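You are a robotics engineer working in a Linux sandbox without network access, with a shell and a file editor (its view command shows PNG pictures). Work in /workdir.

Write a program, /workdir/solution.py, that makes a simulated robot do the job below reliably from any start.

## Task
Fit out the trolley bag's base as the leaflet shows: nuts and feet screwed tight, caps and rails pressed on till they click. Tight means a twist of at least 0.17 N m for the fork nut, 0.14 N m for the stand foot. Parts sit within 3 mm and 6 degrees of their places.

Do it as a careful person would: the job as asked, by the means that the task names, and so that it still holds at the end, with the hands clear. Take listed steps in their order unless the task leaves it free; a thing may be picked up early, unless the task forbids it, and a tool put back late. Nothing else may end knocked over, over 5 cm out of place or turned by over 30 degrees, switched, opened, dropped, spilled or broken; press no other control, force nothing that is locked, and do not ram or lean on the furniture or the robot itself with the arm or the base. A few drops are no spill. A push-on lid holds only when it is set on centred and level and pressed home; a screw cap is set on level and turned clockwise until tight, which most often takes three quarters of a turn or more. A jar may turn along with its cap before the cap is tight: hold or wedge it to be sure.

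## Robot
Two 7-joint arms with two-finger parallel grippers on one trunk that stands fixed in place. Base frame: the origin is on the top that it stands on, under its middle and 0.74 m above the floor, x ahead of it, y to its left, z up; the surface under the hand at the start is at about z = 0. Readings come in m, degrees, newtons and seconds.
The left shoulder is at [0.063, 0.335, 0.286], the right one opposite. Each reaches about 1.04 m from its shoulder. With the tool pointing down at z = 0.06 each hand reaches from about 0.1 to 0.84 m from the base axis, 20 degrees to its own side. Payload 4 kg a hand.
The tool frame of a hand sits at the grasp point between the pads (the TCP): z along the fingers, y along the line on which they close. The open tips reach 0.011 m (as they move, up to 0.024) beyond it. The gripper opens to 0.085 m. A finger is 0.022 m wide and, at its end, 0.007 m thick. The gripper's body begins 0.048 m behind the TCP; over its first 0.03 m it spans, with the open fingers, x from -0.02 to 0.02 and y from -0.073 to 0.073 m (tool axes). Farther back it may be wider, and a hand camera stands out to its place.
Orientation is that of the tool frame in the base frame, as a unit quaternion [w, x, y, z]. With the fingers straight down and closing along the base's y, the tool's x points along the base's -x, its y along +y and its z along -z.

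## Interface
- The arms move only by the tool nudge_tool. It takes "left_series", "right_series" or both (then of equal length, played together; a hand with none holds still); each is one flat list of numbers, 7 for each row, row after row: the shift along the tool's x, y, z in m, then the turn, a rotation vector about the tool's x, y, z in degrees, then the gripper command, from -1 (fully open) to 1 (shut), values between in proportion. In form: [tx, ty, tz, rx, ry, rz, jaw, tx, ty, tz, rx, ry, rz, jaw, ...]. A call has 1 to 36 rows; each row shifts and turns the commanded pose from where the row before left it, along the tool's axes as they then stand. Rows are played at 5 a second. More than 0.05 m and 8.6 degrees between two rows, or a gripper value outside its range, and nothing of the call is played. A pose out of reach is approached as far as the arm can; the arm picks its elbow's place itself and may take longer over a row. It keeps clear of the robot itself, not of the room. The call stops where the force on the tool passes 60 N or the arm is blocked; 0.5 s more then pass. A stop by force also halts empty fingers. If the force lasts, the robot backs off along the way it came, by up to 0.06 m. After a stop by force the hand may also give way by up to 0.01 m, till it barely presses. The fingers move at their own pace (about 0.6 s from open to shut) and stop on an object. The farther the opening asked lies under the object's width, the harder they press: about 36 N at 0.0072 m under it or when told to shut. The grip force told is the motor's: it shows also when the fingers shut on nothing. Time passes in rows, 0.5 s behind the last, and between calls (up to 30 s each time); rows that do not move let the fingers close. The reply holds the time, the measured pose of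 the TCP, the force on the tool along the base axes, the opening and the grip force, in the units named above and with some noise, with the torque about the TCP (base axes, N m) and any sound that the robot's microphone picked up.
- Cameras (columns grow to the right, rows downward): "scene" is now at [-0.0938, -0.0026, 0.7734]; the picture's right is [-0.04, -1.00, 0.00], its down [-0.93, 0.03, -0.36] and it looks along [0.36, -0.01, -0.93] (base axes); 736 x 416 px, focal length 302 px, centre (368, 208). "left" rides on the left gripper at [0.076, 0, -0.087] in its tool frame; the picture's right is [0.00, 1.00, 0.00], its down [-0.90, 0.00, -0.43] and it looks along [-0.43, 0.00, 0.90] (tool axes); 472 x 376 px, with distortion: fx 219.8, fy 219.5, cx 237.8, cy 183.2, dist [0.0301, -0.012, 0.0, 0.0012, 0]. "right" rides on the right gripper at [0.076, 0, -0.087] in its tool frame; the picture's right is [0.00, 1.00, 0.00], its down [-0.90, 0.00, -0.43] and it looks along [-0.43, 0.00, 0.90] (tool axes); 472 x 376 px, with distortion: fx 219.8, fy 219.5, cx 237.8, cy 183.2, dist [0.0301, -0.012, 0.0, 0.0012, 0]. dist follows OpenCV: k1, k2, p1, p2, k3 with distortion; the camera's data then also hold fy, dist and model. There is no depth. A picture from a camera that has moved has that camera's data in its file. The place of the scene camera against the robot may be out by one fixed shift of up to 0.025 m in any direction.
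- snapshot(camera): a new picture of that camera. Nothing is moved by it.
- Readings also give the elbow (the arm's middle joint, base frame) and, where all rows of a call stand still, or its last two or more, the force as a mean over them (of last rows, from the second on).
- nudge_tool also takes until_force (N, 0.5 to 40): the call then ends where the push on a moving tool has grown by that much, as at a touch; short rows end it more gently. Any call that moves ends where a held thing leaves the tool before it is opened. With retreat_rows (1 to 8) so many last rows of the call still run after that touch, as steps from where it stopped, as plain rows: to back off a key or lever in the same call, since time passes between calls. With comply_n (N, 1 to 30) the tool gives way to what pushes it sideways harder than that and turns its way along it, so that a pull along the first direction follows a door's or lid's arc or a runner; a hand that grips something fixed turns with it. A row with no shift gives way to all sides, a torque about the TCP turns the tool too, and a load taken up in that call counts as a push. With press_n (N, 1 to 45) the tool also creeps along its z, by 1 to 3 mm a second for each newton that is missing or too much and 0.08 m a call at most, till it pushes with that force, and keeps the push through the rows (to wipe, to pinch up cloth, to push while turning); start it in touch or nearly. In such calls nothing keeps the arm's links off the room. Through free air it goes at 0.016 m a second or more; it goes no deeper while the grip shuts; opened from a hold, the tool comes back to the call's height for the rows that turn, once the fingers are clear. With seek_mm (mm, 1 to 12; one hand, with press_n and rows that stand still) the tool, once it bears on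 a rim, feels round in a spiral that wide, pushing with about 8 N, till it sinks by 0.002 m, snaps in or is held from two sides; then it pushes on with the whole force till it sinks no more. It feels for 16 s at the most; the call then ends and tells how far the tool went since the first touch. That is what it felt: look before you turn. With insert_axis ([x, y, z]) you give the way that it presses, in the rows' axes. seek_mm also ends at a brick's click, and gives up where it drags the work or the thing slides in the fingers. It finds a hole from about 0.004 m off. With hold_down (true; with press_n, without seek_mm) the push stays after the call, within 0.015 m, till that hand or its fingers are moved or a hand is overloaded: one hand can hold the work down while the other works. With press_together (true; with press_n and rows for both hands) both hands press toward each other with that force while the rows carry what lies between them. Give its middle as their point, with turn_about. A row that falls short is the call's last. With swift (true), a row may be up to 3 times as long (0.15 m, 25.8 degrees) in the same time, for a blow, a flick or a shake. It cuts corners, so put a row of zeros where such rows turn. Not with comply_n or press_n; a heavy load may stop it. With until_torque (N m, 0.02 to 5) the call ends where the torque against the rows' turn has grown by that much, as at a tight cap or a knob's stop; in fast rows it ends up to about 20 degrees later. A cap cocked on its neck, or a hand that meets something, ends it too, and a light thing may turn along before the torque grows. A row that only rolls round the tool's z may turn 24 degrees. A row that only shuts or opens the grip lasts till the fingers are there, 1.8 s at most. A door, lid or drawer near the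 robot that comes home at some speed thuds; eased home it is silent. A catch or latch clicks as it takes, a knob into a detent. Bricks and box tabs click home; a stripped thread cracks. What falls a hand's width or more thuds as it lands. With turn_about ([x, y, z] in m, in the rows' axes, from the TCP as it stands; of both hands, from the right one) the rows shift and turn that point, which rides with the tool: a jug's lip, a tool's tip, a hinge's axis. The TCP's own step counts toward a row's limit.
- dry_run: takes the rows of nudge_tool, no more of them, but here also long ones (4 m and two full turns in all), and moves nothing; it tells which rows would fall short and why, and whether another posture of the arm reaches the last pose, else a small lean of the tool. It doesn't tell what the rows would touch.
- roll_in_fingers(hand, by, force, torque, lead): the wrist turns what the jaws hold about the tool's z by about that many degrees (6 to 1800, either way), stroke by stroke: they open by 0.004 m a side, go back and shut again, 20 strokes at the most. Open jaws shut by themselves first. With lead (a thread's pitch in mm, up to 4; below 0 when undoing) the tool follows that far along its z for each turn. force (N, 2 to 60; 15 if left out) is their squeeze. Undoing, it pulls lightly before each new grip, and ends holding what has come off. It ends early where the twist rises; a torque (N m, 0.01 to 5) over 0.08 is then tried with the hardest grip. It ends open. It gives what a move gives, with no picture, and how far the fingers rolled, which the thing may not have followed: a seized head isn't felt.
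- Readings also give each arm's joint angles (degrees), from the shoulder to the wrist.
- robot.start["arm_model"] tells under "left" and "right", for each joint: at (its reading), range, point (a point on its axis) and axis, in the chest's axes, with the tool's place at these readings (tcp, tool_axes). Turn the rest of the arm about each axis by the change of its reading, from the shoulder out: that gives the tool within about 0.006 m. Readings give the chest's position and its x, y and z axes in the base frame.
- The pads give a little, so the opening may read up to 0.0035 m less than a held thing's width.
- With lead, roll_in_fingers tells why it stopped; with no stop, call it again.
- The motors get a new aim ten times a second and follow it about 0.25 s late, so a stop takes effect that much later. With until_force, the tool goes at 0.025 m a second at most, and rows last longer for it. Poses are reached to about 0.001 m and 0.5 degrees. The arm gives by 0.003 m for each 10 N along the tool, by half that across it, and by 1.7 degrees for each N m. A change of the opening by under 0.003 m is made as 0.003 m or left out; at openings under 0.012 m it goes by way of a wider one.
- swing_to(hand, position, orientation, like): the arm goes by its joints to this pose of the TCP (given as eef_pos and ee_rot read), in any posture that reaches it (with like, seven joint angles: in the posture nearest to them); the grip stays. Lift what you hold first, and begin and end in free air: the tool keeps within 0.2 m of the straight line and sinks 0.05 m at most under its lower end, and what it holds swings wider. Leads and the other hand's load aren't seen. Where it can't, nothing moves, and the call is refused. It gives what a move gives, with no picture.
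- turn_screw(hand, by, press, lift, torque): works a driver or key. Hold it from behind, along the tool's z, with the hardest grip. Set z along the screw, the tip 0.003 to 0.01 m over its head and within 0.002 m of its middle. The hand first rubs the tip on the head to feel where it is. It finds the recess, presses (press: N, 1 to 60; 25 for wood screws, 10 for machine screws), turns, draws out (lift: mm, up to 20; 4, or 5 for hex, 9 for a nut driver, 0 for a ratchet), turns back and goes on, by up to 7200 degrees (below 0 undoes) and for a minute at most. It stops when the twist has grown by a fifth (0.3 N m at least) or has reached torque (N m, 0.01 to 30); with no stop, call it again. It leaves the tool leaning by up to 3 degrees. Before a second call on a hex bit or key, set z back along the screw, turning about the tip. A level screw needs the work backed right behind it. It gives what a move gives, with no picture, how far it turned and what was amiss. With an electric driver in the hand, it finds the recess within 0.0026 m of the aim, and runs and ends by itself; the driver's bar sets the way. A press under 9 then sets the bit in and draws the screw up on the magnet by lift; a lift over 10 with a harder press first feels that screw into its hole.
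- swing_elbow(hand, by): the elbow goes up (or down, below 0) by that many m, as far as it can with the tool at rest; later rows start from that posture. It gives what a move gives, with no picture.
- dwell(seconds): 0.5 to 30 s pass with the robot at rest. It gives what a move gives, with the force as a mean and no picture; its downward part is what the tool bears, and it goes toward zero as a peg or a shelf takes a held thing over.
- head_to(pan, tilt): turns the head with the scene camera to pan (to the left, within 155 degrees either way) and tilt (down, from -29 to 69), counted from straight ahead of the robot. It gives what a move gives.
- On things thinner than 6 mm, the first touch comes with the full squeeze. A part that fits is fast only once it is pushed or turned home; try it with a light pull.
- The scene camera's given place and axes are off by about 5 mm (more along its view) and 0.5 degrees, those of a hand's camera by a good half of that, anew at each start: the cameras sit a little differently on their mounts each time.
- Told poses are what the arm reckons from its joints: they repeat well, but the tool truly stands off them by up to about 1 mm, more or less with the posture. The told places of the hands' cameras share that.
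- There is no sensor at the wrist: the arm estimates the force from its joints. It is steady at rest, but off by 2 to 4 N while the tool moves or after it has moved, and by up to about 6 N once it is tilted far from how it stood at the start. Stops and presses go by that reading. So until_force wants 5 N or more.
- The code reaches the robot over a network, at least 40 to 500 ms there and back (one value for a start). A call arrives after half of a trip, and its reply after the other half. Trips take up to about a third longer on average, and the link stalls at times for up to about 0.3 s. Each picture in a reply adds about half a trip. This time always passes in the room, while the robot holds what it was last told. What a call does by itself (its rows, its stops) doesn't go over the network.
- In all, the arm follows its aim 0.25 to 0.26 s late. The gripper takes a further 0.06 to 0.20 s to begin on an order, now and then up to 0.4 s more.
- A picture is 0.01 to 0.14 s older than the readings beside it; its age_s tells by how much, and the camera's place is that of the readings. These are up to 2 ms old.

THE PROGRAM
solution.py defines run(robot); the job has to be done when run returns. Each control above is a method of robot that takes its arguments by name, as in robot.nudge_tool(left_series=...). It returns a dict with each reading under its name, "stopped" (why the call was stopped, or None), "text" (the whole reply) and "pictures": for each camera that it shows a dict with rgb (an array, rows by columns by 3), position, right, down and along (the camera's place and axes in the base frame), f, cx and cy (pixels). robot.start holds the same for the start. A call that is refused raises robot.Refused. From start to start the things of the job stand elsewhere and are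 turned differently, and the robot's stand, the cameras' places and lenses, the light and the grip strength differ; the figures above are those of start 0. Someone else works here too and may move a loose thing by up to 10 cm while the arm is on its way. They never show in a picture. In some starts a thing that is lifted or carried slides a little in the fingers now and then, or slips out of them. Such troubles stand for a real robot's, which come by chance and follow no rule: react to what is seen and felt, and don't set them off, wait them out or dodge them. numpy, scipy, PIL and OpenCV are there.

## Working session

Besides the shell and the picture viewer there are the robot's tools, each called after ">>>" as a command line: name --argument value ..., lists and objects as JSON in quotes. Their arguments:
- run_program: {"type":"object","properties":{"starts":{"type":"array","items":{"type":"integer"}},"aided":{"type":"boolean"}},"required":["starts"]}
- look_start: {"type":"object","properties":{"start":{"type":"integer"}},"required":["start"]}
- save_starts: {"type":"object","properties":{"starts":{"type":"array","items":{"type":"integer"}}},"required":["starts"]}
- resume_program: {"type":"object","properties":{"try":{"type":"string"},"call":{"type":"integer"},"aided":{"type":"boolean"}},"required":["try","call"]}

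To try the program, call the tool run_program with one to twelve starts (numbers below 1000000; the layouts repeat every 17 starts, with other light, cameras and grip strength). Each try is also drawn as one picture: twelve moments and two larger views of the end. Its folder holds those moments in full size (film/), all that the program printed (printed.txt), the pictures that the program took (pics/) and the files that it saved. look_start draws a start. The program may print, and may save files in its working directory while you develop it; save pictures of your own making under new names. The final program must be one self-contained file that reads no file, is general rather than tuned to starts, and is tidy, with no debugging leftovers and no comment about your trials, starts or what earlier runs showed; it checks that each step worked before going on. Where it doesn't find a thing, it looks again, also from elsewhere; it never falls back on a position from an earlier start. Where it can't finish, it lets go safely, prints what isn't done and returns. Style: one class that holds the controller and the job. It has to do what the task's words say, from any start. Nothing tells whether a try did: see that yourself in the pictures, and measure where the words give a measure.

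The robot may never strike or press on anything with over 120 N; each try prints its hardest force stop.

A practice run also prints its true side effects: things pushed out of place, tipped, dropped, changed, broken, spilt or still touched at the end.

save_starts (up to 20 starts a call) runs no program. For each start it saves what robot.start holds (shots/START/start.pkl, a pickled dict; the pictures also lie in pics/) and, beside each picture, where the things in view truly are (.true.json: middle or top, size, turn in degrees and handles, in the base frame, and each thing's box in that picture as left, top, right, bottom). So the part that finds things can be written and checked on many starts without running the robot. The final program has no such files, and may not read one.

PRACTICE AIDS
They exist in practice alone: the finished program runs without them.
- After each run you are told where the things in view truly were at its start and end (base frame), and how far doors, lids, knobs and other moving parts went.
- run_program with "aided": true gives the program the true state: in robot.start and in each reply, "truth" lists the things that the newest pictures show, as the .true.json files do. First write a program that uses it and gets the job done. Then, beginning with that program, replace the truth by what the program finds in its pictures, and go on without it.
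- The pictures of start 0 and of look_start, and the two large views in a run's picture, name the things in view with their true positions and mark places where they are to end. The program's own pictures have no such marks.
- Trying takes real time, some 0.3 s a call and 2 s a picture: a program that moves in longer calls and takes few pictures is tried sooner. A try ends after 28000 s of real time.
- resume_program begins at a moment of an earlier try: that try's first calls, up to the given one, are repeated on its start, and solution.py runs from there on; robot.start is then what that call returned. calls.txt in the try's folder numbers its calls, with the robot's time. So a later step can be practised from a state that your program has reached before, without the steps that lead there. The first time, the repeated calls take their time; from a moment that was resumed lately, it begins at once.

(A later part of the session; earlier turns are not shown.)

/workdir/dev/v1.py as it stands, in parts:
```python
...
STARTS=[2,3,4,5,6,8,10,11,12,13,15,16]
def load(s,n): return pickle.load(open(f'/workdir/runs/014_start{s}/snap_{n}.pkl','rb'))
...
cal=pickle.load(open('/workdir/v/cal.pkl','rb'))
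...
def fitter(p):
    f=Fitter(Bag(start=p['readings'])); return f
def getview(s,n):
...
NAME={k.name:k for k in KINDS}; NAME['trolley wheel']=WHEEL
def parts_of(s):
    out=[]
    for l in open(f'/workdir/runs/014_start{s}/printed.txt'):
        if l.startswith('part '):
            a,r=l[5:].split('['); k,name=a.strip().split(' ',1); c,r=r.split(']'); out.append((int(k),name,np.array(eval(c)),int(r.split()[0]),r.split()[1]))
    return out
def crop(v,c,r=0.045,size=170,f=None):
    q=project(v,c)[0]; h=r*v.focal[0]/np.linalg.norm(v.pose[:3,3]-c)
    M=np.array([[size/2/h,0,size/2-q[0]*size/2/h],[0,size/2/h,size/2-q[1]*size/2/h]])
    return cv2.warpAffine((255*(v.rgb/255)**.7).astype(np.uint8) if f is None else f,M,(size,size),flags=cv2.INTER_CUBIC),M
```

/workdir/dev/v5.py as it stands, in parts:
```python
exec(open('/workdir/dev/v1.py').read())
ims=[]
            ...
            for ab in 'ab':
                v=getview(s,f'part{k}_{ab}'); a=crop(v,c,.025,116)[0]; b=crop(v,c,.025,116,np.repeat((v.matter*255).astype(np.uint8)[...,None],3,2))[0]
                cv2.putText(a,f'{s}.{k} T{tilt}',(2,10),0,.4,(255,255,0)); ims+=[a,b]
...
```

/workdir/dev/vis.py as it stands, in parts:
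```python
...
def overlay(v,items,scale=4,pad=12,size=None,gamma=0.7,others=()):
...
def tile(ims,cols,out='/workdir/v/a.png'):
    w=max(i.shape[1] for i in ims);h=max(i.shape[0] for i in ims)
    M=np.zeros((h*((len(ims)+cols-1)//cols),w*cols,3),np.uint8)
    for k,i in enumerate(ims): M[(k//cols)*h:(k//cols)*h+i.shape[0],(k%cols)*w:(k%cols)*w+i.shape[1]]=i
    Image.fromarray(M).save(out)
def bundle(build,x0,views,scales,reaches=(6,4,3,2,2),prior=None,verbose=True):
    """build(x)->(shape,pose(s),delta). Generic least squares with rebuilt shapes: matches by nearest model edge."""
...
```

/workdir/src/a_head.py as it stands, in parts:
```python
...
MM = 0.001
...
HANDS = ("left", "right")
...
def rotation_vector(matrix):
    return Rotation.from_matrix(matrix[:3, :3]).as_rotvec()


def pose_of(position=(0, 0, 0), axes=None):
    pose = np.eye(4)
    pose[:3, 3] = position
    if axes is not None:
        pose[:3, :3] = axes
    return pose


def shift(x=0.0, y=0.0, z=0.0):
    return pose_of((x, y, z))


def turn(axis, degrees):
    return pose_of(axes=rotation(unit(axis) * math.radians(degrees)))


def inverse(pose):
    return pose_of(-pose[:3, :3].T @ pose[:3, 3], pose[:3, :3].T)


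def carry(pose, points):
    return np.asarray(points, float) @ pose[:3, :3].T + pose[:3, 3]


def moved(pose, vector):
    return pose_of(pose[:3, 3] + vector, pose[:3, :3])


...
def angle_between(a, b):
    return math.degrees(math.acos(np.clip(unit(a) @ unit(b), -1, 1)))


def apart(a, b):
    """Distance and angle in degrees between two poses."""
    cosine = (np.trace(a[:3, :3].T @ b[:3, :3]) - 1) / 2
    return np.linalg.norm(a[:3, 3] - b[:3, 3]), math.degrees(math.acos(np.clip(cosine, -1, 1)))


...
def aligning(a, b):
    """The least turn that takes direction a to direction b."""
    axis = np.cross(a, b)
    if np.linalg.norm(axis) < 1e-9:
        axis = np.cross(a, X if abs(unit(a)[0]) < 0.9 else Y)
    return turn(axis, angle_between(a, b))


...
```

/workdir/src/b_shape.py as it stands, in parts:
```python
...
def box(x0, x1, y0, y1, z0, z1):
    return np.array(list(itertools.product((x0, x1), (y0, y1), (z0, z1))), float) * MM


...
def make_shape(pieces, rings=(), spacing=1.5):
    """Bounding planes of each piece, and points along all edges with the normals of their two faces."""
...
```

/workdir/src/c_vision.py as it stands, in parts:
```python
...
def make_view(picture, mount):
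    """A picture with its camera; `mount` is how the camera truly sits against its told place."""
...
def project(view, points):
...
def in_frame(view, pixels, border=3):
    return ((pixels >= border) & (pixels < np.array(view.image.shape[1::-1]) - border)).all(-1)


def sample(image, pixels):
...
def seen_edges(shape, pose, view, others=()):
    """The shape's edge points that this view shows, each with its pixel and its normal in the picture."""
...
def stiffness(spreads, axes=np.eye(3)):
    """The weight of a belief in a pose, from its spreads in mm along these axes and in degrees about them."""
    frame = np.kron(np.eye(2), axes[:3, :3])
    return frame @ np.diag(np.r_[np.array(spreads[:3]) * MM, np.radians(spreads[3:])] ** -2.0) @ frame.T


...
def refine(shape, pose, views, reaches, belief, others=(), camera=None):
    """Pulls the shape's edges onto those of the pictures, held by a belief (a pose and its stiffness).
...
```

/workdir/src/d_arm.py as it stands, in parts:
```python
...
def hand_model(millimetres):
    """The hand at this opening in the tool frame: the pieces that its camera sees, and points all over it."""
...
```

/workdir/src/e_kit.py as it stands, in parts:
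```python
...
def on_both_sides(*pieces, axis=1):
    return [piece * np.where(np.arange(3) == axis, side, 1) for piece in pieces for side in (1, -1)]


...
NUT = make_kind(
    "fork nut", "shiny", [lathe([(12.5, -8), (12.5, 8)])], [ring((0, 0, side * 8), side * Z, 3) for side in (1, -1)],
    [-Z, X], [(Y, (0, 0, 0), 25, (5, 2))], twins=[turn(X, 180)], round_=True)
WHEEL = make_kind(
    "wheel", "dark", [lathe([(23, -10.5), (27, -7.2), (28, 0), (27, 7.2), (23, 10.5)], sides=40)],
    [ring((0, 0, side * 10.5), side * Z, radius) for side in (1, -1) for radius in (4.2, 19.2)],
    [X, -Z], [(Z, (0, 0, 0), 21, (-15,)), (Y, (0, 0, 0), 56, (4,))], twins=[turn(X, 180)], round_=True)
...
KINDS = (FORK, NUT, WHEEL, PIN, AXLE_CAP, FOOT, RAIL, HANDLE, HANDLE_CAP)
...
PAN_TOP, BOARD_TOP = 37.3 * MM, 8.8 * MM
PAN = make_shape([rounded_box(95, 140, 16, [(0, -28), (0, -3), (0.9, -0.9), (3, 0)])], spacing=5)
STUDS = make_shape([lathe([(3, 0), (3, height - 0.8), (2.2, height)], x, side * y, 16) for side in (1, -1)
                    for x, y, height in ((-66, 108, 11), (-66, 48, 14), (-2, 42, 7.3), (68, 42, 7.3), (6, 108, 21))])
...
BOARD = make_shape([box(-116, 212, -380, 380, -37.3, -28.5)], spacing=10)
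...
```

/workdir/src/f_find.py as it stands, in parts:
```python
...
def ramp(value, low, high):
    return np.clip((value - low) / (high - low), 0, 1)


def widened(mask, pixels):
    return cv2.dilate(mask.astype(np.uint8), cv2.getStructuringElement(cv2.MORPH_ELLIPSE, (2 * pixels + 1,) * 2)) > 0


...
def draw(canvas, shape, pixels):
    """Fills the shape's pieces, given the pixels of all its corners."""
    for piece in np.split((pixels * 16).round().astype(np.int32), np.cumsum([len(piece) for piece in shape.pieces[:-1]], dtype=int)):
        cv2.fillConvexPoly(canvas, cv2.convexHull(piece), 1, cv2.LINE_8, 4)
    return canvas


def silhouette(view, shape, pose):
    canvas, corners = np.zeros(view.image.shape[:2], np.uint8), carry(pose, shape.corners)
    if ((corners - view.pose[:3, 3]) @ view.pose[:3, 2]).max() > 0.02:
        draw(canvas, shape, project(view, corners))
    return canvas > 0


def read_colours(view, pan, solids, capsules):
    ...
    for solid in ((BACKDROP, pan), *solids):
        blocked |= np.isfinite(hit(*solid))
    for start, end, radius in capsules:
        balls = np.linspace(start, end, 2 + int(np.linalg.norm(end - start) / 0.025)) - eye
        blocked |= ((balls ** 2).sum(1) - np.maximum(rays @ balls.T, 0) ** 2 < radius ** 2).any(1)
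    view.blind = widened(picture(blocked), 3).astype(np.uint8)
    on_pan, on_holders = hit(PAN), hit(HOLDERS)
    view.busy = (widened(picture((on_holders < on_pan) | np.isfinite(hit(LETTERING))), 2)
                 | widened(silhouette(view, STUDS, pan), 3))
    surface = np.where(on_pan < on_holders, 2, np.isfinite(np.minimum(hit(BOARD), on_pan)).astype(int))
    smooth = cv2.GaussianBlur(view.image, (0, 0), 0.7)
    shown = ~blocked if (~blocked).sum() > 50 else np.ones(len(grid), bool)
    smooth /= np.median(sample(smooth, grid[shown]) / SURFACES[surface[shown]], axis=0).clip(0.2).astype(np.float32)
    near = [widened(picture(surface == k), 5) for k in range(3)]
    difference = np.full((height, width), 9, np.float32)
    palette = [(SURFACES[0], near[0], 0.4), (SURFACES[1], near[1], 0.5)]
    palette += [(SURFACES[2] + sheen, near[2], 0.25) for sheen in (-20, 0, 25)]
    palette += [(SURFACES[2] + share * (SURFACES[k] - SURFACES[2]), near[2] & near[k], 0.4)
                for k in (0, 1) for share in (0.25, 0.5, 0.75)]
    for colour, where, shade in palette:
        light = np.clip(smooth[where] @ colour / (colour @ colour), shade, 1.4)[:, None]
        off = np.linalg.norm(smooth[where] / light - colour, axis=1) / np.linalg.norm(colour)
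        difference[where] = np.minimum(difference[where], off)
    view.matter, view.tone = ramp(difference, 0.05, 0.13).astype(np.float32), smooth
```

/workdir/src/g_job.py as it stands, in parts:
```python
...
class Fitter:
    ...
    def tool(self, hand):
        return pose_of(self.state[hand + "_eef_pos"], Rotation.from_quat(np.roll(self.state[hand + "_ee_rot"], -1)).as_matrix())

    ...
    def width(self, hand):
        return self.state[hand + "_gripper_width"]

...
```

View /workdir/v/a.png

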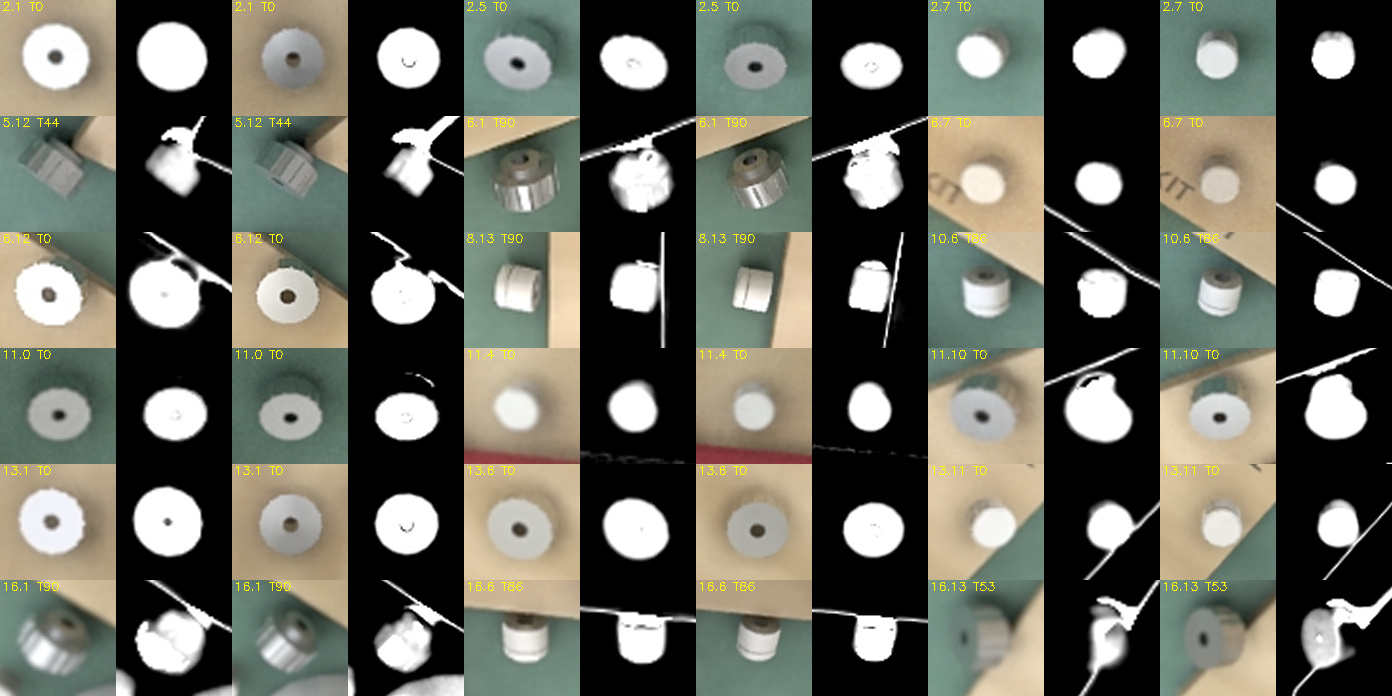

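```bash
cd /workdir && cat >> src/f_find.py <<'EOF'

def likeness(view, colours):
    """For each pixel, from -1 to 1, whether it may show a part of these colours."""
    red, green, blue = view.tone.transpose(2, 0, 1)
    yellow = ramp(1 - blue / (green + 8), 0.4, 0.55) * ramp(green / (red + 8), 0.5, 0.65)
    bright = (red + green + blue) / 3
    fitting = {"yellow": yellow, "shiny": (1 - yellow) * ramp(bright, 25, 75), "grey": (1 - yellow) * ramp(bright, 15, 60) * ramp(bright, 190, 140),
               "dark": (1 - yellow) * ramp(bright, 150, 80)}[colours]
    bare = 0.35 if colours == "shiny" else 1
    return (view.matter * (1.5 * fitting - 0.5) - bare * (1 - view.matter)).astype(np.float32)


def weigh(view, others):
    """Prepares the view's evidence for parts beyond those that are known."""
    view.free = view.blind == 0
    for shape, pose in others:
        view.free &= ~widened(silhouette(view, shape, pose), 2)
    view.evidence = {colours: np.where(view.busy, np.minimum(like, 0.25 * like), like) * view.free
                     for colours, like in view.likeness.items()}


def ground_under(pan, points):
    x, y = carry(inverse(pan), points)[:, :2].T
    inside = [(x > shape.low[0]) & (x < shape.high[0]) & (y > shape.low[1]) & (y < shape.high[1]) for shape in (PAN, BOARD)]
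    return np.select(inside, (PAN_TOP, BOARD_TOP), 0)


def settled(kind, pose, pan):
    """The pose let down on the bench, tipping over the board's edge where its middle lies beyond it."""
    middle = carry(pose, kind.shape.middle)
    x, y = carry(inverse(pan), middle)[:2]
    edges = [(x - BOARD.high[0], Y), (BOARD.low[0] - x, -Y), (y - BOARD.high[1], -X), (BOARD.low[1] - y, X)]
    hinge, best = pan[:3, :3] @ max(edges, key=lambda edge: edge[0])[1], None
    for angle in range(0, 56, 2):
        tipped = pose_of(middle) @ turn(hinge, angle) @ pose_of(-middle) @ pose
        points = carry(tipped, kind.skin)
        lift = (ground_under(pan, points) - points[:, 2]).max()
        if best and lift > best[0] + 0.2 * MM:
            break
        if not best or lift < best[0] - 0.02 * MM:
            best = lift, moved(tipped, Z * lift)
    return best[1]


def lies_flat(kind, pose, pan):
    points = carry(pose, kind.skin)
    return np.ptp(ground_under(pan, points[points[:, 2] < points[:, 2].min() + 0.012])) == 0


def stances(kind, rest):
    """The part on this rest at all headings, its middle over the origin."""
    base = aligning(rest, -Z)
    base[:3, 3] = -carry(base, kind.shape.middle)
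    base[2, 3] -= carry(base, kind.shape.corners)[:, 2].min()
    poses = [turn(Z, yaw) @ base for yaw in range(0, 360, 15)]
    half = any(apart(poses[0] @ twin, poses[12])[1] < 5 for twin in kind.twins)
    return poses[:1] if kind.round and abs(rest[2]) == 1 else poses[:12] if half else poses


def screen(views, place, kinds, reach):
    """Slides each stance's shadow over the views' evidence near the place; yields the best scores and poses."""
    cell = 2 * MM
    half, moves = 60, round(reach / cell)
    steps = np.arange(-half - moves, half + moves + 1) * cell
    plane = place + np.stack(np.meshgrid(steps, steps, 0), -1).reshape(-1, 3)
    flattened = []
    for view in views:
        pixels = project(view, plane).reshape(len(steps), -1, 2)
        inside = in_frame(view, pixels, 0)
        flattened.append({colours: sample(evidence, pixels) * inside for colours, evidence in view.evidence.items()})
    for kind in kinds:
        for rest in kind.rests:
            tried = []
            for stance in stances(kind, rest):
                corners, total = carry(stance, kind.shape.corners), 0
                for view, flat in zip(views, flattened):
                    eye = view.pose[:3, 3] - place
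                    shadow = (eye + (corners - eye) * (eye[2] / np.maximum(eye[2] - corners[:, 2:], 0.01)))[:, :2]
                    shadow = np.clip(shadow / cell + half, 0, 2 * half)
                    (left, top), (right, bottom) = shadow.min(0).astype(int), shadow.max(0).astype(int) + 1
                    template = draw(np.zeros((bottom - top, right - left), np.float32), kind.shape, shadow - (left, top))
                    total += cv2.matchTemplate(flat[kind.colours][top:bottom + 2 * moves, left:right + 2 * moves],
                                               template, cv2.TM_CCORR) / view.slant(place)
                _, score, _, (x, y) = cv2.minMaxLoc(total)
                tried.append((score, moved(stance, place + np.array([x - moves, y - moves, 0]) * cell)))
            best = max(tried, key=lambda entry: entry[0])
            yield best[0], kind, best[1]
            rivals = [entry for entry in tried if apart(entry[1], best[1])[1] > 100]
            if rivals:
                score, pose = max(rivals, key=lambda entry: entry[0])
                yield score, kind, pose


def pixel_size(view, point):
    return np.linalg.norm(point - view.pose[:3, 3]) / view.focal[0]


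def examine(kind, pose, views, pan, others, slack=0.008):
    """Fits a part that lies on the bench near the pose, and scores how well it explains the views."""
    middle = carry(pose, kind.shape.middle)
    widest = np.clip(slack / min(pixel_size(view, middle) for view in views), 3, 14)
    for reaches in (widest, 0.6 * widest), (max(2.5, 0.3 * widest), 2, 2):
        rest = kind.rests[np.argmin(kind.rests @ pose[2, :3] if not kind.round else np.abs(kind.rests[:, 2] + pose[2, 2]))]
        spreads = (10, 10, 0.6, 0.6, 0.6, 15) if lies_flat(kind, pose, pan) else (10, 10, 3, 10, 10, 15)
        fit = refine(kind.shape, pose, views, reaches, (pose, stiffness(spreads)), others)
        pose = fit.pose
    fit.kind, fit.area, fit.cover = kind, 1e-9, 0
    for view in views:
        inside = silhouette(view, kind.shape, pose) & view.free
        fit.area += inside.sum()
        fit.cover += view.evidence[kind.colours][inside].sum()
    fit.score = fit.cover + 12 * (fit.agreed - 0.4 * fit.length)
    return fit


def identify(views, place, pan, others, kinds=KINDS, reach=0.036):
    """The fits of the parts that may lie near the place, best first."""
    place = np.r_[place[:2], ground_under(pan, [place])]
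    ranked = sorted(screen(views, place, kinds, reach), key=lambda entry: -entry[0])
    fits = []
    for score, kind, pose in ranked[:14]:
        if score > 0.45 * ranked[0][0] > 0:
            fits.append(examine(kind, settled(kind, pose, pan), views, pan, others))
            fits[-1].screen = score
    return sorted(fits, key=lambda fit: -fit.score)

EOF
python3 - <<'EOF'
s=open('/workdir/src/f_find.py').read()
s=s.replace(" / view.slant(place)","")
s=s.replace("""        rest = kind.rests[np.argmin(kind.rests @ pose[2, :3] if not kind.round else np.abs(kind.rests[:, 2] + pose[2, 2]))]\n""","")
s=s.replace("astype(np.float32), smooth\n","astype(np.float32), smooth\n    view.likeness = {kind.colours: likeness(view, kind.colours) for kind in KINDS}\n")
s=s.replace("""                 | widened(silhouette(view, STUDS, pan), 3))""","""                 | widened(silhouette(view, STUDS, pan), 3))""")
open('/workdir/src/f_find.py','w').write(s)
EOF
cat > dev/v6.py <<'EOF'
exec(open('/workdir/dev/v1.py').read())
cv2.setNumThreads(1)
bad=[];t0=time.time();n=0
def desc(f): return f"{f.kind.name}|z{f.pose[2,2]:.2f} s{f.score:.0f} c{f.cover/f.area:.2f} e{f.share:.2f}"
for s in map(int,sys.argv[2:]):
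    for k,name,c,tilt,h in parts_of(s):
        V=[getview(s,f'part{k}_{ab}') for ab in 'ab']; pan=V[0].pan
        for v in V: weigh(v,[])
        F=identify(V,c+np.array([.005,-.005,0]),pan,[],reach=0.016); n+=1
        f=F[0]; m=carry(f.pose,f.kind.shape.middle); tl=angle_between(f.pose[:3,2],Z)
        if f.kind in(NUT,WHEEL): tl=min(tl,180-tl); tilt=min(tilt,180-tilt)
        ok=f.kind is NAME[name] and np.linalg.norm(m-c)<0.003 and abs(tl-tilt)<4
        if not ok:
            print(s,k,name,tilt,'err',((m-c)*1000).round(1),round(tl),'::',' ; '.join(desc(g) for g in F[:3]))
            for v in V:
                im,M=crop(v,c,max(.03,NAME[name].shape.radius*1.2),200); e=seen_edges(f.kind.shape,f.pose,v)
                for q in e.pixels@M[:,:2].T+M[:,2]: cv2.circle(im,tuple(q.round().astype(int)),0,(0,255,0),-1)
                cv2.putText(im,f'{s}.{k}',(2,12),0,.5,(255,255,0)); bad.append(im)
print(n,len(bad)//2,(time.time()-t0)/n)
if bad: tile(bad,6,f'/workdir/v/{sys.argv[1]}.png')
EOF
export OMP_NUM_THREADS=1; (python3 dev/v6.py a 2 4 5 6 8 10 > v/a.txt 2>&1 & python3 dev/v6.py b 11 12 13 15 16 > v/b.txt 2>&1; wait); cat v/a.txt v/b.txt
```

```text
2 7 handle cap 0 err [0.8 2.8 0.2] 180 :: handle cap|z-1.00 s1085 c0.85 e0.70 ; handle cap|z1.00 s1025 c0.86 e0.84 ; handle cap|z0.00 s768 c0.81 e0.55
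2 8 axle pin 90 err [ -3.4   3.7 -10.1] 90 :: axle pin|z-0.00 s831 c0.28 e0.60 ; axle pin|z-0.09 s816 c0.27 e0.61 ; axle pin|z-0.09 s354 c0.17 e0.45
2 10 axle cap 90 err [-2.1  2.8 -7.6] 90 :: axle cap|z-0.00 s397 c0.17 e0.66 ; axle cap|z0.00 s294 c0.22 e0.52 ; axle cap|z1.00 s250 c0.12 e0.59
2 11 skid rail 0 err [1.2 2.3 2.6] 4 :: skid rail|z1.00 s4201 c0.64 e0.73 ; skid rail|z1.00 s4172 c0.64 e0.73 ; skid rail|z0.03 s3860 c0.64 e0.64
2 12 stand foot 93 err [ -4.6 -10.3  -8.3] 90 :: axle pin|z0.00 s924 c0.88 e0.31 ; axle pin|z-0.09 s868 c0.89 e0.30 ; axle pin|z-0.10 s745 c0.86 e0.25
4 1 handle cap 0 err [ 1.5 -0.1  0.2] 180 :: handle cap|z-1.00 s957 c0.86 e0.70 ; handle cap|z1.00 s924 c0.86 e0.86 ; handle cap|z0.00 s731 c0.83 e0.61
4 6 fork nut 0 err [19.  -6.7 -0.2] 90 :: axle pin|z-0.00 s263 c0.60 e0.50 ; axle pin|z-0.09 s258 c0.59 e0.48 ; handle cap|z0.00 s255 c0.57 e0.50
4 7 handle cap 0 err [ 1.   1.4 -0.6] 180 :: handle cap|z-1.00 s797 c0.47 e0.71 ; handle cap|z1.00 s734 c0.47 e0.85 ; handle cap|z0.00 s531 c0.58 e0.54
4 9 axle pin 90 err [-2.6  1.8 -9.6] 90 :: axle pin|z0.00 s770 c0.25 e0.60 ; axle pin|z-0.09 s702 c0.25 e0.57 ; axle pin|z-0.09 s104 c0.14 e0.36
4 11 axle cap 90 err [-3.4  1.8 -7.6] 90 :: axle cap|z-0.00 s463 c0.22 e0.70 ; axle cap|z0.00 s286 c0.23 e0.51 ; axle cap|z-1.00 s181 c0.14 e0.45
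4 12 skid rail 0 err [-1.7  1.5 -4.5] 3 :: skid rail|z1.00 s5203 c0.73 e0.82 ; skid rail|z-1.00 s4566 c0.69 e0.65 ; skid rail|z0.20 s3888 c0.67 e0.44
5 5 handle cap 0 err [ 2.7  0.9 -1. ] 180 :: handle cap|z-1.00 s827 c0.64 e0.63 ; handle cap|z1.00 s817 c0.65 e0.79 ; handle cap|z0.00 s569 c0.73 e0.45
5 8 axle pin 90 err [ -1.5   2.8 -11.2] 95 :: axle pin|z-0.09 s870 c0.28 e0.62 ; axle pin|z0.00 s851 c0.28 e0.60 ; axle pin|z-0.10 s349 c0.20 e0.43
5 9 axle cap 90 err [-2.1  1.1 -7.7] 90 :: axle cap|z0.00 s591 c0.34 e0.70 ; axle cap|z0.00 s516 c0.32 e0.65 ; axle cap|z-1.00 s375 c0.24 e0.51
5 11 skid rail 10 err [3.3 1.5 0.2] 11 :: skid rail|z0.98 s4238 c0.70 e0.74 ; skid rail|z-0.98 s3873 c0.65 e0.59 ; skid rail|z0.05 s3862 c0.74 e0.62
5 12 fork nut 44 err [ 0.3 -1.4 -3. ] 90 :: handle cap|z0.00 s560 c0.64 e0.47 ; axle pin|z1.00 s556 c0.51 e0.50 ; handle cap|z-0.00 s537 c0.65 e0.50
6 1 fork nut 90 err [-2.8 -1.3  0.1] 90 :: fork nut|z-0.01 s979 c0.62 e0.53 ; handle cap|z-0.00 s934 c0.89 e0.62 ; fork nut|z1.00 s862 c0.46 e0.48
6 7 handle cap 0 err [-1.  -1.2  0.1] 180 :: handle cap|z-1.00 s843 c0.57 e0.69 ; handle cap|z1.00 s743 c0.57 e0.78 ; handle cap|z-0.00 s533 c0.59 e0.49
6 8 axle pin 90 err [ -6.   -2.7 -11.8] 95 :: axle pin|z-0.09 s655 c0.29 e0.53 ; axle pin|z0.00 s620 c0.27 e0.51 ; axle pin|z-0.10 s339 c0.21 e0.43
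6 10 axle cap 90 err [-5.  -0.9 -7.7] 90 :: axle cap|z-0.00 s424 c0.21 e0.66 ; axle cap|z0.00 s272 c0.24 e0.48 ; axle cap|z1.00 s267 c0.17 e0.56
8 2 handle cap 0 err [-0.1  0.9 -0. ] 180 :: handle cap|z-1.00 s1175 c0.89 e0.75 ; handle cap|z1.00 s1119 c0.89 e0.93 ; handle cap|z-0.00 s1009 c0.85 e0.66
8 8 stand foot 93 err [ 0.5  2.9 -0.7] 93 :: stand foot|z-0.05 s2201 c0.76 e0.83 ; stand foot|z-0.03 s1577 c0.72 e0.39 ; wheel|z-0.18 s1465 c0.74 e0.33
8 9 axle pin 90 err [-3.2  1.3 -9.6] 90 :: axle pin|z-0.00 s944 c0.31 e0.62 ; axle pin|z-0.09 s889 c0.31 e0.60 ; axle pin|z-0.10 s375 c0.22 e0.43
8 11 axle cap 90 err [-2.6  1.  -7.6] 90 :: axle cap|z0.00 s484 c0.20 e0.70 ; axle cap|z0.01 s409 c0.18 e0.65 ; axle cap|z1.00 s302 c0.16 e0.60
8 12 skid rail 0 err [ 0.   1.8 -2.4] 3 :: skid rail|z1.00 s5102 c0.63 e0.84 ; skid rail|z-0.02 s4834 c0.65 e0.72 ; skid rail|z0.02 s4514 c0.64 e0.72
10 7 axle pin 90 err [-11.3 -19.5   0.7] 91 :: wheel fork|z-0.02 s-262 c0.08 e0.28
10 9 axle cap 90 err [-3.5  0.  -8. ] 90 :: axle cap|z0.00 s502 c0.23 e0.70 ; axle cap|z0.00 s403 c0.22 e0.62 ; axle cap|z1.00 s284 c0.21 e0.54
79 27 0.7118156348602681
11 4 handle cap 0 err [-0.3  0.9 -0.1] 180 :: handle cap|z-1.00 s966 c0.83 e0.62 ; handle cap|z1.00 s871 c0.83 e0.66 ; handle cap|z0.00 s707 c0.84 e0.48
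11 6 axle pin 90 err [-1.1 -0.4 -8.5] 90 :: axle pin|z0.01 s677 c0.29 e0.52 ; axle pin|z-0.08 s484 c0.26 e0.45 ; axle pin|z-0.09 s164 c0.11 e0.40
11 8 axle cap 90 err [-4.8 -0.3 -7.6] 90 :: axle cap|z0.00 s664 c0.28 e0.71 ; axle cap|z-0.00 s525 c0.27 e0.72 ; axle cap|z-1.00 s353 c0.22 e0.49
11 11 skid rail 0 err [ 0.5  0.1 -1.8] 5 :: skid rail|z1.00 s3320 c0.42 e0.68 ; skid rail|z0.01 s2953 c0.45 e0.60 ; skid rail|z0.22 s2762 c0.44 e0.58
12 1 handle cap 0 err [ 1.6  1.  -1.4] 180 :: handle cap|z-1.00 s859 c0.70 e0.57 ; fork nut|z-0.00 s670 c0.54 e0.28 ; fork nut|z0.00 s661 c0.54 e0.27
12 6 handle cap 0 err [-0.1  0.7  0.2] 180 :: handle cap|z-1.00 s780 c0.67 e0.59 ; handle cap|z1.00 s718 c0.68 e0.64 ; handle cap|z0.00 s548 c0.73 e0.44
12 7 wheel fork 0 err [-1.3  2.8  1.2] 0 :: wheel fork|z1.00 s9733 c0.84 e0.65 ; wheel fork|z-0.80 s4403 c0.65 e0.24 ; wheel fork|z0.03 s3955 c0.66 e0.33
12 8 axle pin 90 err [ 1.   0.5 -9.8] 90 :: axle pin|z0.00 s973 c0.30 e0.67 ; axle pin|z-0.09 s935 c0.29 e0.66 ; axle pin|z-0.09 s274 c0.21 e0.39
12 10 axle cap 90 err [-4.1  1.9 -8.1] 90 :: axle cap|z-0.00 s386 c0.17 e0.65 ; axle cap|z0.00 s292 c0.22 e0.52 ; axle cap|z-1.00 s218 c0.20 e0.45
12 11 fork nut 0 err [-6.  -5.2  0.3] 90 :: handle cap|z0.00 s329 c0.64 e0.53 ; axle pin|z0.00 s280 c0.60 e0.43 ; axle pin|z-0.09 s259 c0.54 e0.41
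12 12 stand foot 0 err [-2.3  2.8 -3.6] 4 :: stand foot|z1.00 s2947 c0.67 e0.61 ; stand foot|z-1.00 s2254 c0.54 e0.42 ; wheel|z-0.19 s2001 c0.69 e0.35
13 8 axle pin 90 err [  5.7   3.1 -10.2] 90 :: axle pin|z-0.00 s609 c0.26 e0.51 ; axle pin|z-0.09 s602 c0.25 e0.52 ; axle pin|z-0.09 s145 c0.28 e0.29
13 10 axle cap 90 err [ 2.2  1.1 -7.7] 90 :: axle cap|z-0.00 s564 c0.22 e0.77 ; axle cap|z-0.00 s412 c0.21 e0.62 ; axle cap|z1.00 s205 c0.19 e0.46
13 11 handle cap 0 err [-0.9  1.2 -0.9] 180 :: handle cap|z-1.00 s1027 c0.76 e0.71 ; handle cap|z1.00 s934 c0.76 e0.81 ; handle cap|z0.00 s801 c0.71 e0.57
15 1 handle cap 0 err [ 1.1  0.3 -0.3] 180 :: handle cap|z-1.00 s1107 c0.83 e0.73 ; handle cap|z1.00 s1025 c0.83 e0.84 ; handle cap|z-0.00 s856 c0.78 e0.66
15 3 fork nut 0 err [-0.7 -1.2 -0.5] 6 :: fork nut|z0.99 s1760 c0.71 e0.80 ; fork nut|z-0.13 s1079 c0.79 e0.40 ; fork nut|z-0.19 s878 c0.76 e0.33
15 9 axle pin 90 err [ -8.2  -2.7 -12.1] 95 :: axle pin|z-0.10 s773 c0.20 e0.67 ; axle pin|z-0.01 s710 c0.20 e0.62 ; axle pin|z-0.09 s240 c0.14 e0.42
15 10 axle cap 90 err [-5.2 -0.4 -7.8] 90 :: axle cap|z-0.00 s608 c0.26 e0.72 ; axle cap|z-0.00 s454 c0.25 e0.71 ; axle cap|z1.00 s359 c0.23 e0.60
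15 12 handle cap 0 err [ 0.1  0.1 -1.3] 177 :: handle cap|z-1.00 s685 c0.39 e0.69 ; handle cap|z1.00 s664 c0.39 e0.83 ; handle cap|z-0.03 s530 c0.46 e0.63
16 1 fork nut 90 err [-2.9 -2.7  0.3] 90 :: fork nut|z-0.00 s654 c0.57 e0.51 ; handle cap|z0.00 s622 c0.80 e0.53 ; fork nut|z0.00 s596 c0.57 e0.44
16 2 handle cap 0 err [ 0.4  1.4 -0.1] 180 :: handle cap|z-1.00 s900 c0.73 e0.70 ; handle cap|z1.00 s855 c0.73 e0.83 ; handle cap|z-0.00 s747 c0.72 e0.71
16 6 handle cap 86 err [ 0.1 -1.5 -0.9] 0 :: handle cap|z1.00 s740 c0.65 e0.64 ; handle cap|z-1.00 s699 c0.64 e0.52 ; handle cap|z0.00 s673 c0.66 e0.59
16 10 axle pin 90 err [ 13.5  11.3 -11.8] 95 :: axle pin|z-0.09 s239 c0.41 e0.19 ; axle pin|z-0.09 s173 c0.41 e0.17 ; axle pin|z-0.00 s51 c0.26 e0.24
16 11 axle cap 90 err [-6.2  0.5 -8. ] 90 :: axle cap|z-0.00 s454 c0.22 e0.72 ; axle cap|z-0.00 s280 c0.17 e0.54 ; axle cap|z1.00 s265 c0.20 e0.51
16 13 fork nut 53 err [-2.2 -0.3 -2.8] 71 :: fork nut|z-0.33 s559 c0.28 e0.50 ; fork nut|z0.19 s391 c0.26 e0.40 ; handle cap|z0.09 s359 c0.55 e0.36
68 25 0.707846066531013
```

```bash
cd /workdir && cat > dev/v7.py <<'EOF'
exec(open('/workdir/dev/v1.py').read())
hm=hand_model(85); TIPS=make_shape(hm.shape.pieces[:2],spacing=1)
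ims=[]
for s in STARTS:
    for h in HANDS:
        V=[]
        for n in ('cal0','cal1','sur0','sur1','sur2'):
            p=load(s,f'{h}_{n}'); f=fitter(p); v=make_view(p,cal[s,h][1]); T=inverse(f.tool(h)); v.pose=T@v.pose; v.told=T@v.told; v.rgb=p['rgb']; V.append(v)
        r=refine(TIPS,np.eye(4),V,(6,4,2,2),(np.eye(4),stiffness([2,2,2,.01,.01,.5])),others=[(make_shape(hm.shape.pieces[4:],spacing=100),np.eye(4))])
        print(s,h[0],f.width(h),(r.pose[:3,3]*1000).round(2),np.degrees(rotation_vector(r.pose))[2].round(2),round(r.share,2),(V[0].told[:3,3]*1000).round(1),(r.spread[:3]*1000).round(2))
        if s in(2,13): ims.append(overlay(V[1],[(TIPS,r.pose)],scale=4))
tile(ims,1)
EOF
python3 dev/v7.py
```

```text
2 l 0.0851 [ 2.3  -0.24 -1.86] -0.16 0.39 [ 76.7   0.8 -85.4] [0.05 0.04 0.11]
2 r 0.0851 [ 1.67 -0.58 -1.12] -1.83 0.36 [ 75.3  -0.5 -87.2] [0.04 0.03 0.08]
3 l 0.0851 [ 1.15  0.84 -1.53] -0.27 0.5 [ 76.5   0.6 -85.4] [0.04 0.03 0.08]
3 r 0.0851 [ 0.35  0.57 -0.8 ] -0.74 0.33 [ 75.8  -0.9 -86.8] [0.04 0.04 0.07]
4 l 0.0852 [ 0.76 -0.79 -1.27] -0.02 0.48 [ 76.9   0.2 -86. ] [0.04 0.04 0.1 ]
4 r 0.0852 [ 0.55 -0.13 -0.76] 0.22 0.34 [ 75.9   0.2 -86.7] [0.04 0.03 0.05]
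5 l 0.0852 [ 2.36 -0.44 -0.75] 0.46 0.4 [ 77.   -0.2 -86. ] [0.04 0.04 0.08]
5 r 0.0852 [ 0.59 -0.49 -0.76] 0.38 0.34 [ 76.    0.8 -86.6] [0.04 0.04 0.08]
6 l 0.0851 [ 1.12  0.25 -0.64] 0.04 0.38 [ 76.   -0.2 -85.7] [0.04 0.03 0.06]
6 r 0.0851 [ 0.21 -0.52 -1.93] -1.15 0.39 [ 77.5   0.4 -86.7] [0.04 0.04 0.09]
8 l 0.0851 [ 1.62 -0.66 -0.17] -0.22 0.44 [ 76.5  -0.4 -85.7] [0.04 0.03 0.05]
8 r 0.0851 [ 0.5   0.32 -2.91] -0.52 0.38 [ 77.    1.1 -86.3] [0.04 0.04 0.11]
10 l 0.0852 [-0.01  0.2  -1.73] -0.0 0.43 [ 76.2  -0.4 -86. ] [0.04 0.05 0.13]
10 r 0.0852 [ 0.68  0.58 -0.61] -0.75 0.37 [ 76.9  -0.1 -87.2] [0.05 0.04 0.07]
11 l 0.0853 [0.4  0.18 0.12] -0.09 0.36 [ 76.6   0.9 -86.2] [0.03 0.03 0.04]
11 r 0.0853 [ 1.29 -0.47 -0.9 ] 0.21 0.34 [ 75.8  -0.9 -86.7] [0.04 0.04 0.07]
12 l 0.0851 [ 2.67 -1.3  -1.49] 0.22 0.33 [ 77.   -0.  -85.4] [0.04 0.04 0.06]
12 r 0.0851 [ 0.86 -0.1  -0.74] -0.22 0.4 [ 75.2   0.3 -86.8] [0.04 0.03 0.07]
13 l 0.0853 [ 0.07 -0.14 -1.16] 0.59 0.42 [ 76.6   0.4 -85.7] [0.05 0.04 0.1 ]
13 r 0.0853 [ 1.09  0.19 -0.71] 0.6 0.35 [ 75.6   0.3 -86.3] [0.04 0.04 0.06]
15 l 0.0853 [ 0.48 -0.05 -0.49] 0.69 0.34 [ 75.8   0.3 -85.5] [0.05 0.04 0.09]
15 r 0.0853 [ 0.99  1.24 -1.47] 0.32 0.39 [ 77.4  -0.7 -86.6] [0.05 0.04 0.11]
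16 l 0.0851 [ 1.99  0.49 -1.44] -0.31 0.37 [ 76.1  -0.2 -85.9] [0.04 0.04 0.08]
16 r 0.0851 [ 1.26  0.12 -1.19] -0.65 0.36 [ 77.3   0.4 -86.9] [0.04 0.03 0.06]
```

View /workdir/v/a.png

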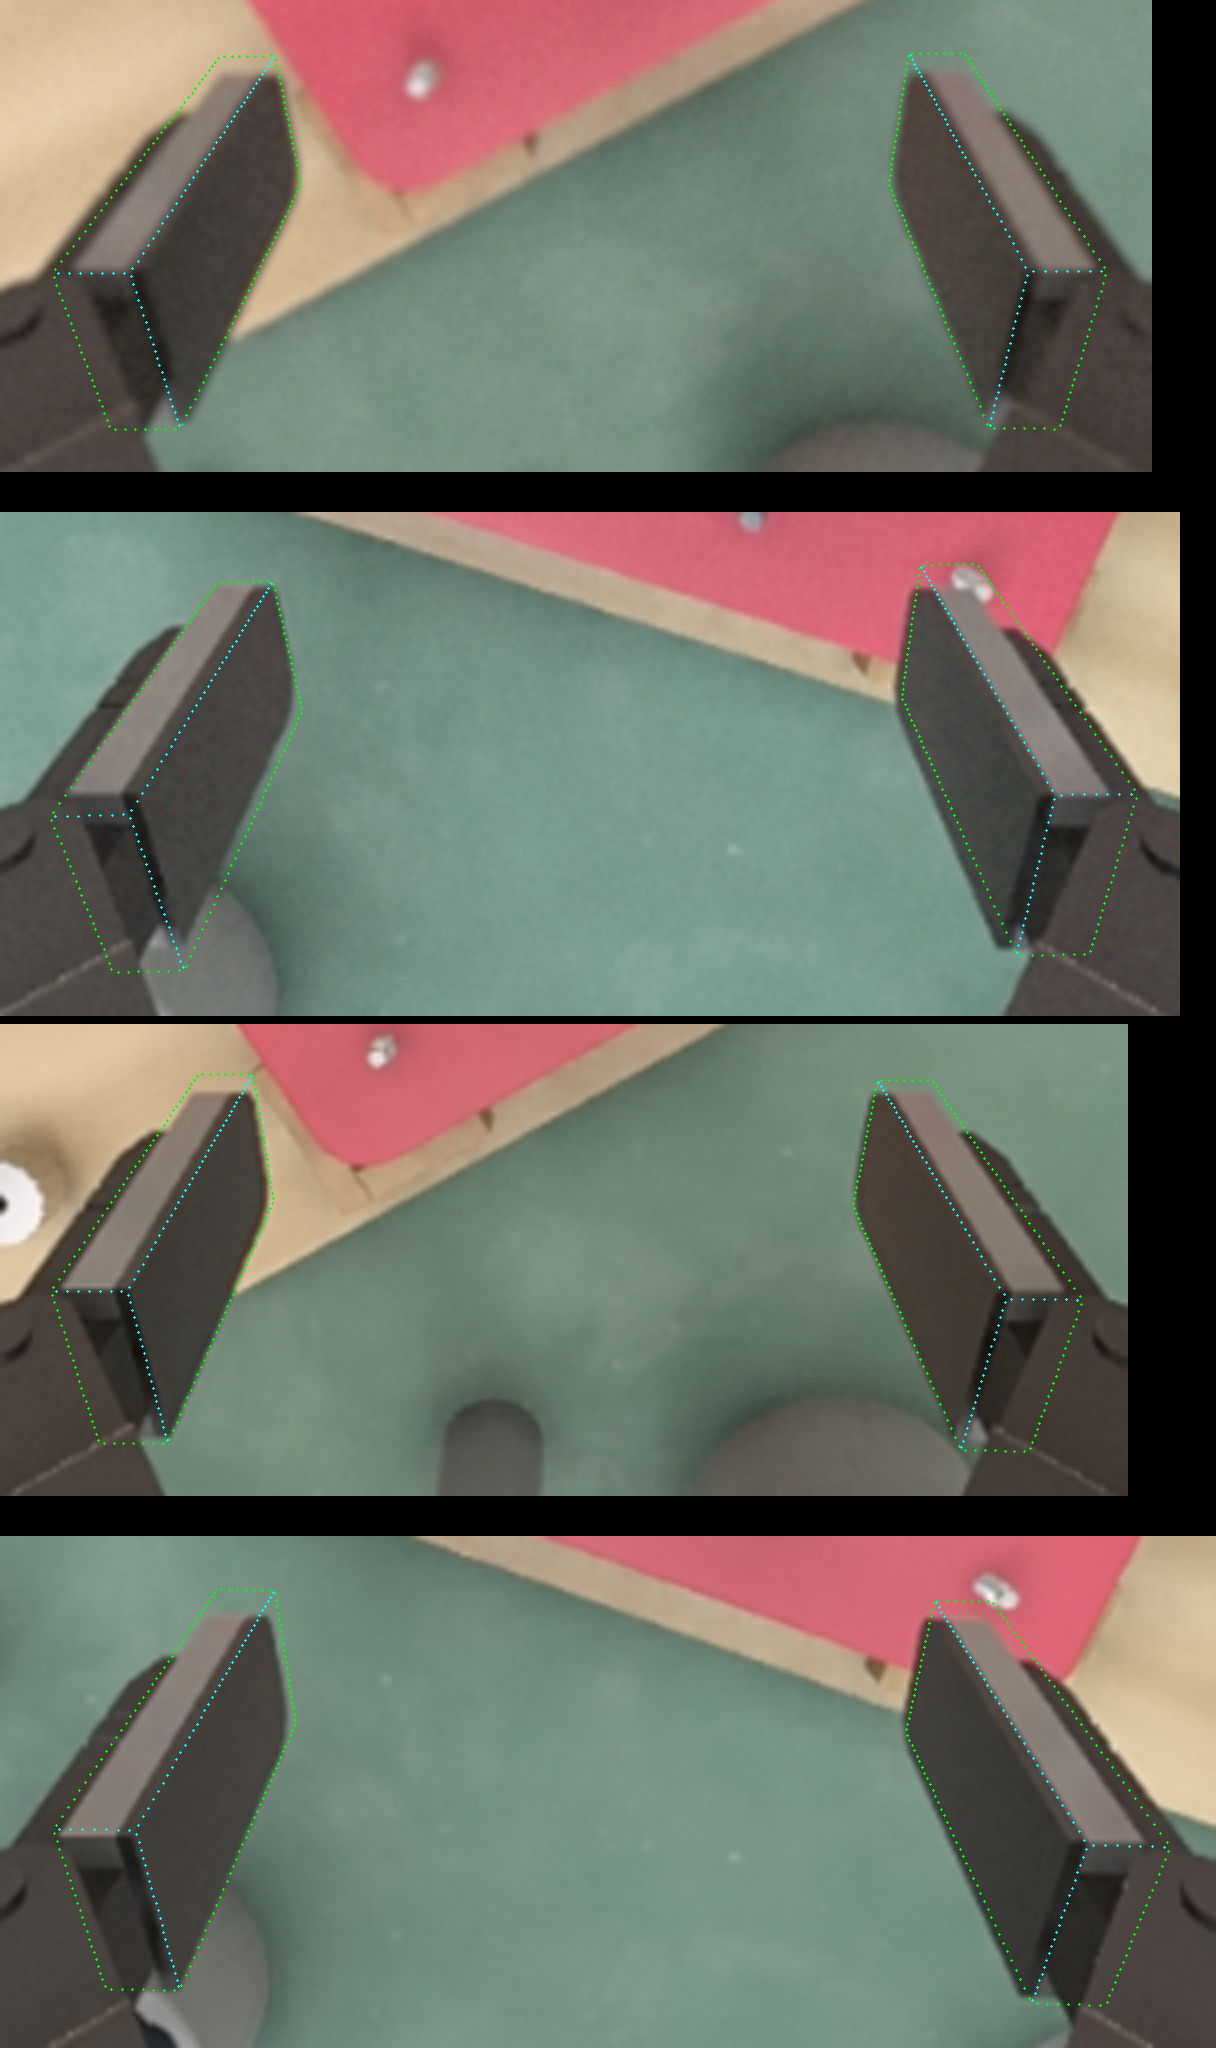

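```bash
cd /workdir && cat > dev/v7.py <<'EOF'
exec(open('/workdir/dev/v1.py').read())
def pads(tip=10,half=11,thick=6.3,gap=42.5,length=37.5):
    sh=make_shape(on_both_sides(box(-half,half,gap,gap+thick,tip-length,tip)),spacing=1)
    p=sh.points/MM; ay=np.abs(p[:,1])
    keep=((p[:,0]>half-.01)&~((ay>gap+thick-.01)&(p[:,2]<tip-6)&(p[:,2]>tip-length+.01)))|((ay<gap+.01)&(p[:,2]>tip-length+8))
    for k in 'points tangents face1 face2 sharp lengths'.split(): setattr(sh,k,getattr(sh,k)[keep])
    return sh
R=[];ims=[]
for s in STARTS:
    for h in HANDS:
        V=[]
        for n in ('cal0','cal1','sur0','sur1','sur2'):
            p=load(s,f'{h}_{n}'); f=fitter(p); v=make_view(p,cal[s,h][1]); T=inverse(f.tool(h)); v.pose=T@v.pose; v.told=T@v.told; v.rgb=p['rgb']; V.append(v)
        rel=np.array([v.told[:3,3] for v in V])*1000
        mk=functools.lru_cache(4)(lambda d:pads(*d))
        x,sd=bundle(lambda x:(mk(tuple(x[4:])),shift(x[0]*MM,x[1]*MM,x[2]*MM)@turn(Z,x[3]),None),[0,0,0,0,10,11,6.3,42.5,37.5],V,[2,2,2,.5,.01,.5,1,.01,1],reaches=(8,5,3,2,2),verbose=False)
        print(s,h[0],x.round(2),rel.std(0).round(2)); R.append(x)
        if s in(2,) : ims.append(overlay(V[1],[(mk(tuple(x[4:])),shift(x[0]*MM,x[1]*MM,x[2]*MM)@turn(Z,x[3]))],scale=4))
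R=np.array(R); print(R.mean(0),R.std(0)); print(R[::2].mean(0),R[1::2].mean(0)); tile(ims,1)
EOF
python3 dev/v7.py
```

```text
2 l [ 2.14 -0.42 -0.58 -0.23 10.   11.57  3.59 42.5  38.11] [0.27 0.55 0.13]
2 r [ 0.82 -0.35 -0.41  0.08 10.   12.29  3.2  42.5  39.43] [0.75 0.79 0.28]
3 l [ 2.48  0.93 -0.22  0.01 10.   11.88  4.13 42.5  39.08] [0.34 0.11 0.33]
3 r [-0.08  0.26 -1.64 -0.03 10.   11.17  6.41 42.5  34.44] [0.62 0.94 0.15]
4 l [ 2.87 -0.6  -0.28  0.16 10.   11.92  3.39 42.5  39.22] [0.31 0.32 0.13]
4 r [ 0.34 -0.79  0.58 -0.14 10.   11.96  4.97 42.5  38.79] [0.34 0.44 0.07]
5 l [ 1.28 -0.63  1.02  0.32 10.    9.72  8.21 42.5  37.94] [0.29 0.34 0.18]
5 r [ 0.85 -0.34  0.18  0.24 10.   12.    3.29 42.5  38.98] [0.2  0.67 0.15]
6 l [ 1.92  0.58 -0.28  0.12 10.   11.93  2.98 42.5  38.88] [0.3  0.41 0.16]
6 r [ 0.76 -0.59 -0.7  -1.05 10.   10.49  5.16 42.5  36.47] [0.83 0.57 0.16]
8 l [ 0.9  -0.55  0.54  0.34 10.    9.66  8.32 42.5  38.47] [0.39 0.34 0.18]
8 r [ 0.14  0.16 -1.75  0.33 10.   12.14  4.47 42.5  37.25] [0.69 0.62 0.27]
10 l [ 2.21 -0.01  0.39 -0.18 10.   12.01  3.74 42.5  40.03] [0.26 0.42 0.25]
10 r [ 1.42  1.27  0.58  0.06 10.   11.91  4.99 42.5  39.45] [0.56 0.66 0.13]
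11 l [ 1.96 -0.03  0.89 -0.27 10.   11.82  4.76 42.5  39.78] [0.44 0.44 0.22]
11 r [ 1.12 -0.21 -1.39  0.16 10.   12.03  4.77 42.5  37.21] [0.46 0.59 0.11]
12 l [ 1.35 -1.25 -1.13  0.37 10.    9.7   8.09 42.5  34.74] [0.3  0.44 0.17]
12 r [ 0.29 -0.13  0.24 -0.23 10.   10.32  7.88 42.5  36.6 ] [0.77 0.58 0.11]
13 l [ 1.15 -0.38 -0.35  0.24 10.   12.    4.36 42.5  38.7 ] [0.45 0.33 0.21]
13 r [ 1.21 -0.06  1.91  0.17 10.   11.14  5.03 42.5  40.09] [0.5  0.78 0.22]
15 l [ 1.14  0.14 -0.33  0.19 10.   12.17  4.02 42.5  38.37] [0.4  0.64 0.14]
15 r [ 1.45  1.26 -0.19  0.11 10.   11.16  4.19 42.5  39.12] [0.9  0.76 0.25]
16 l [ 1.28  0.41 -0.37 -0.05 10.   11.94  4.78 42.5  38.93] [0.56 0.28 0.15]
16 r [ 0.93  0.11 -0.1   0.57 10.   11.9   4.51 42.5  38.2 ] [0.75 0.53 0.19]
[ 1.248 -0.051 -0.141  0.054 10.    11.452  4.968 42.501 38.261] [0.722 0.607 0.837 0.312 0.    0.828 1.595 0.    1.457]
[ 1.725 -0.152 -0.059  0.085 10.    11.361  5.03  42.501 38.521] [ 0.771  0.049 -0.223  0.023 10.    11.542  4.906 42.501 38.002]
```

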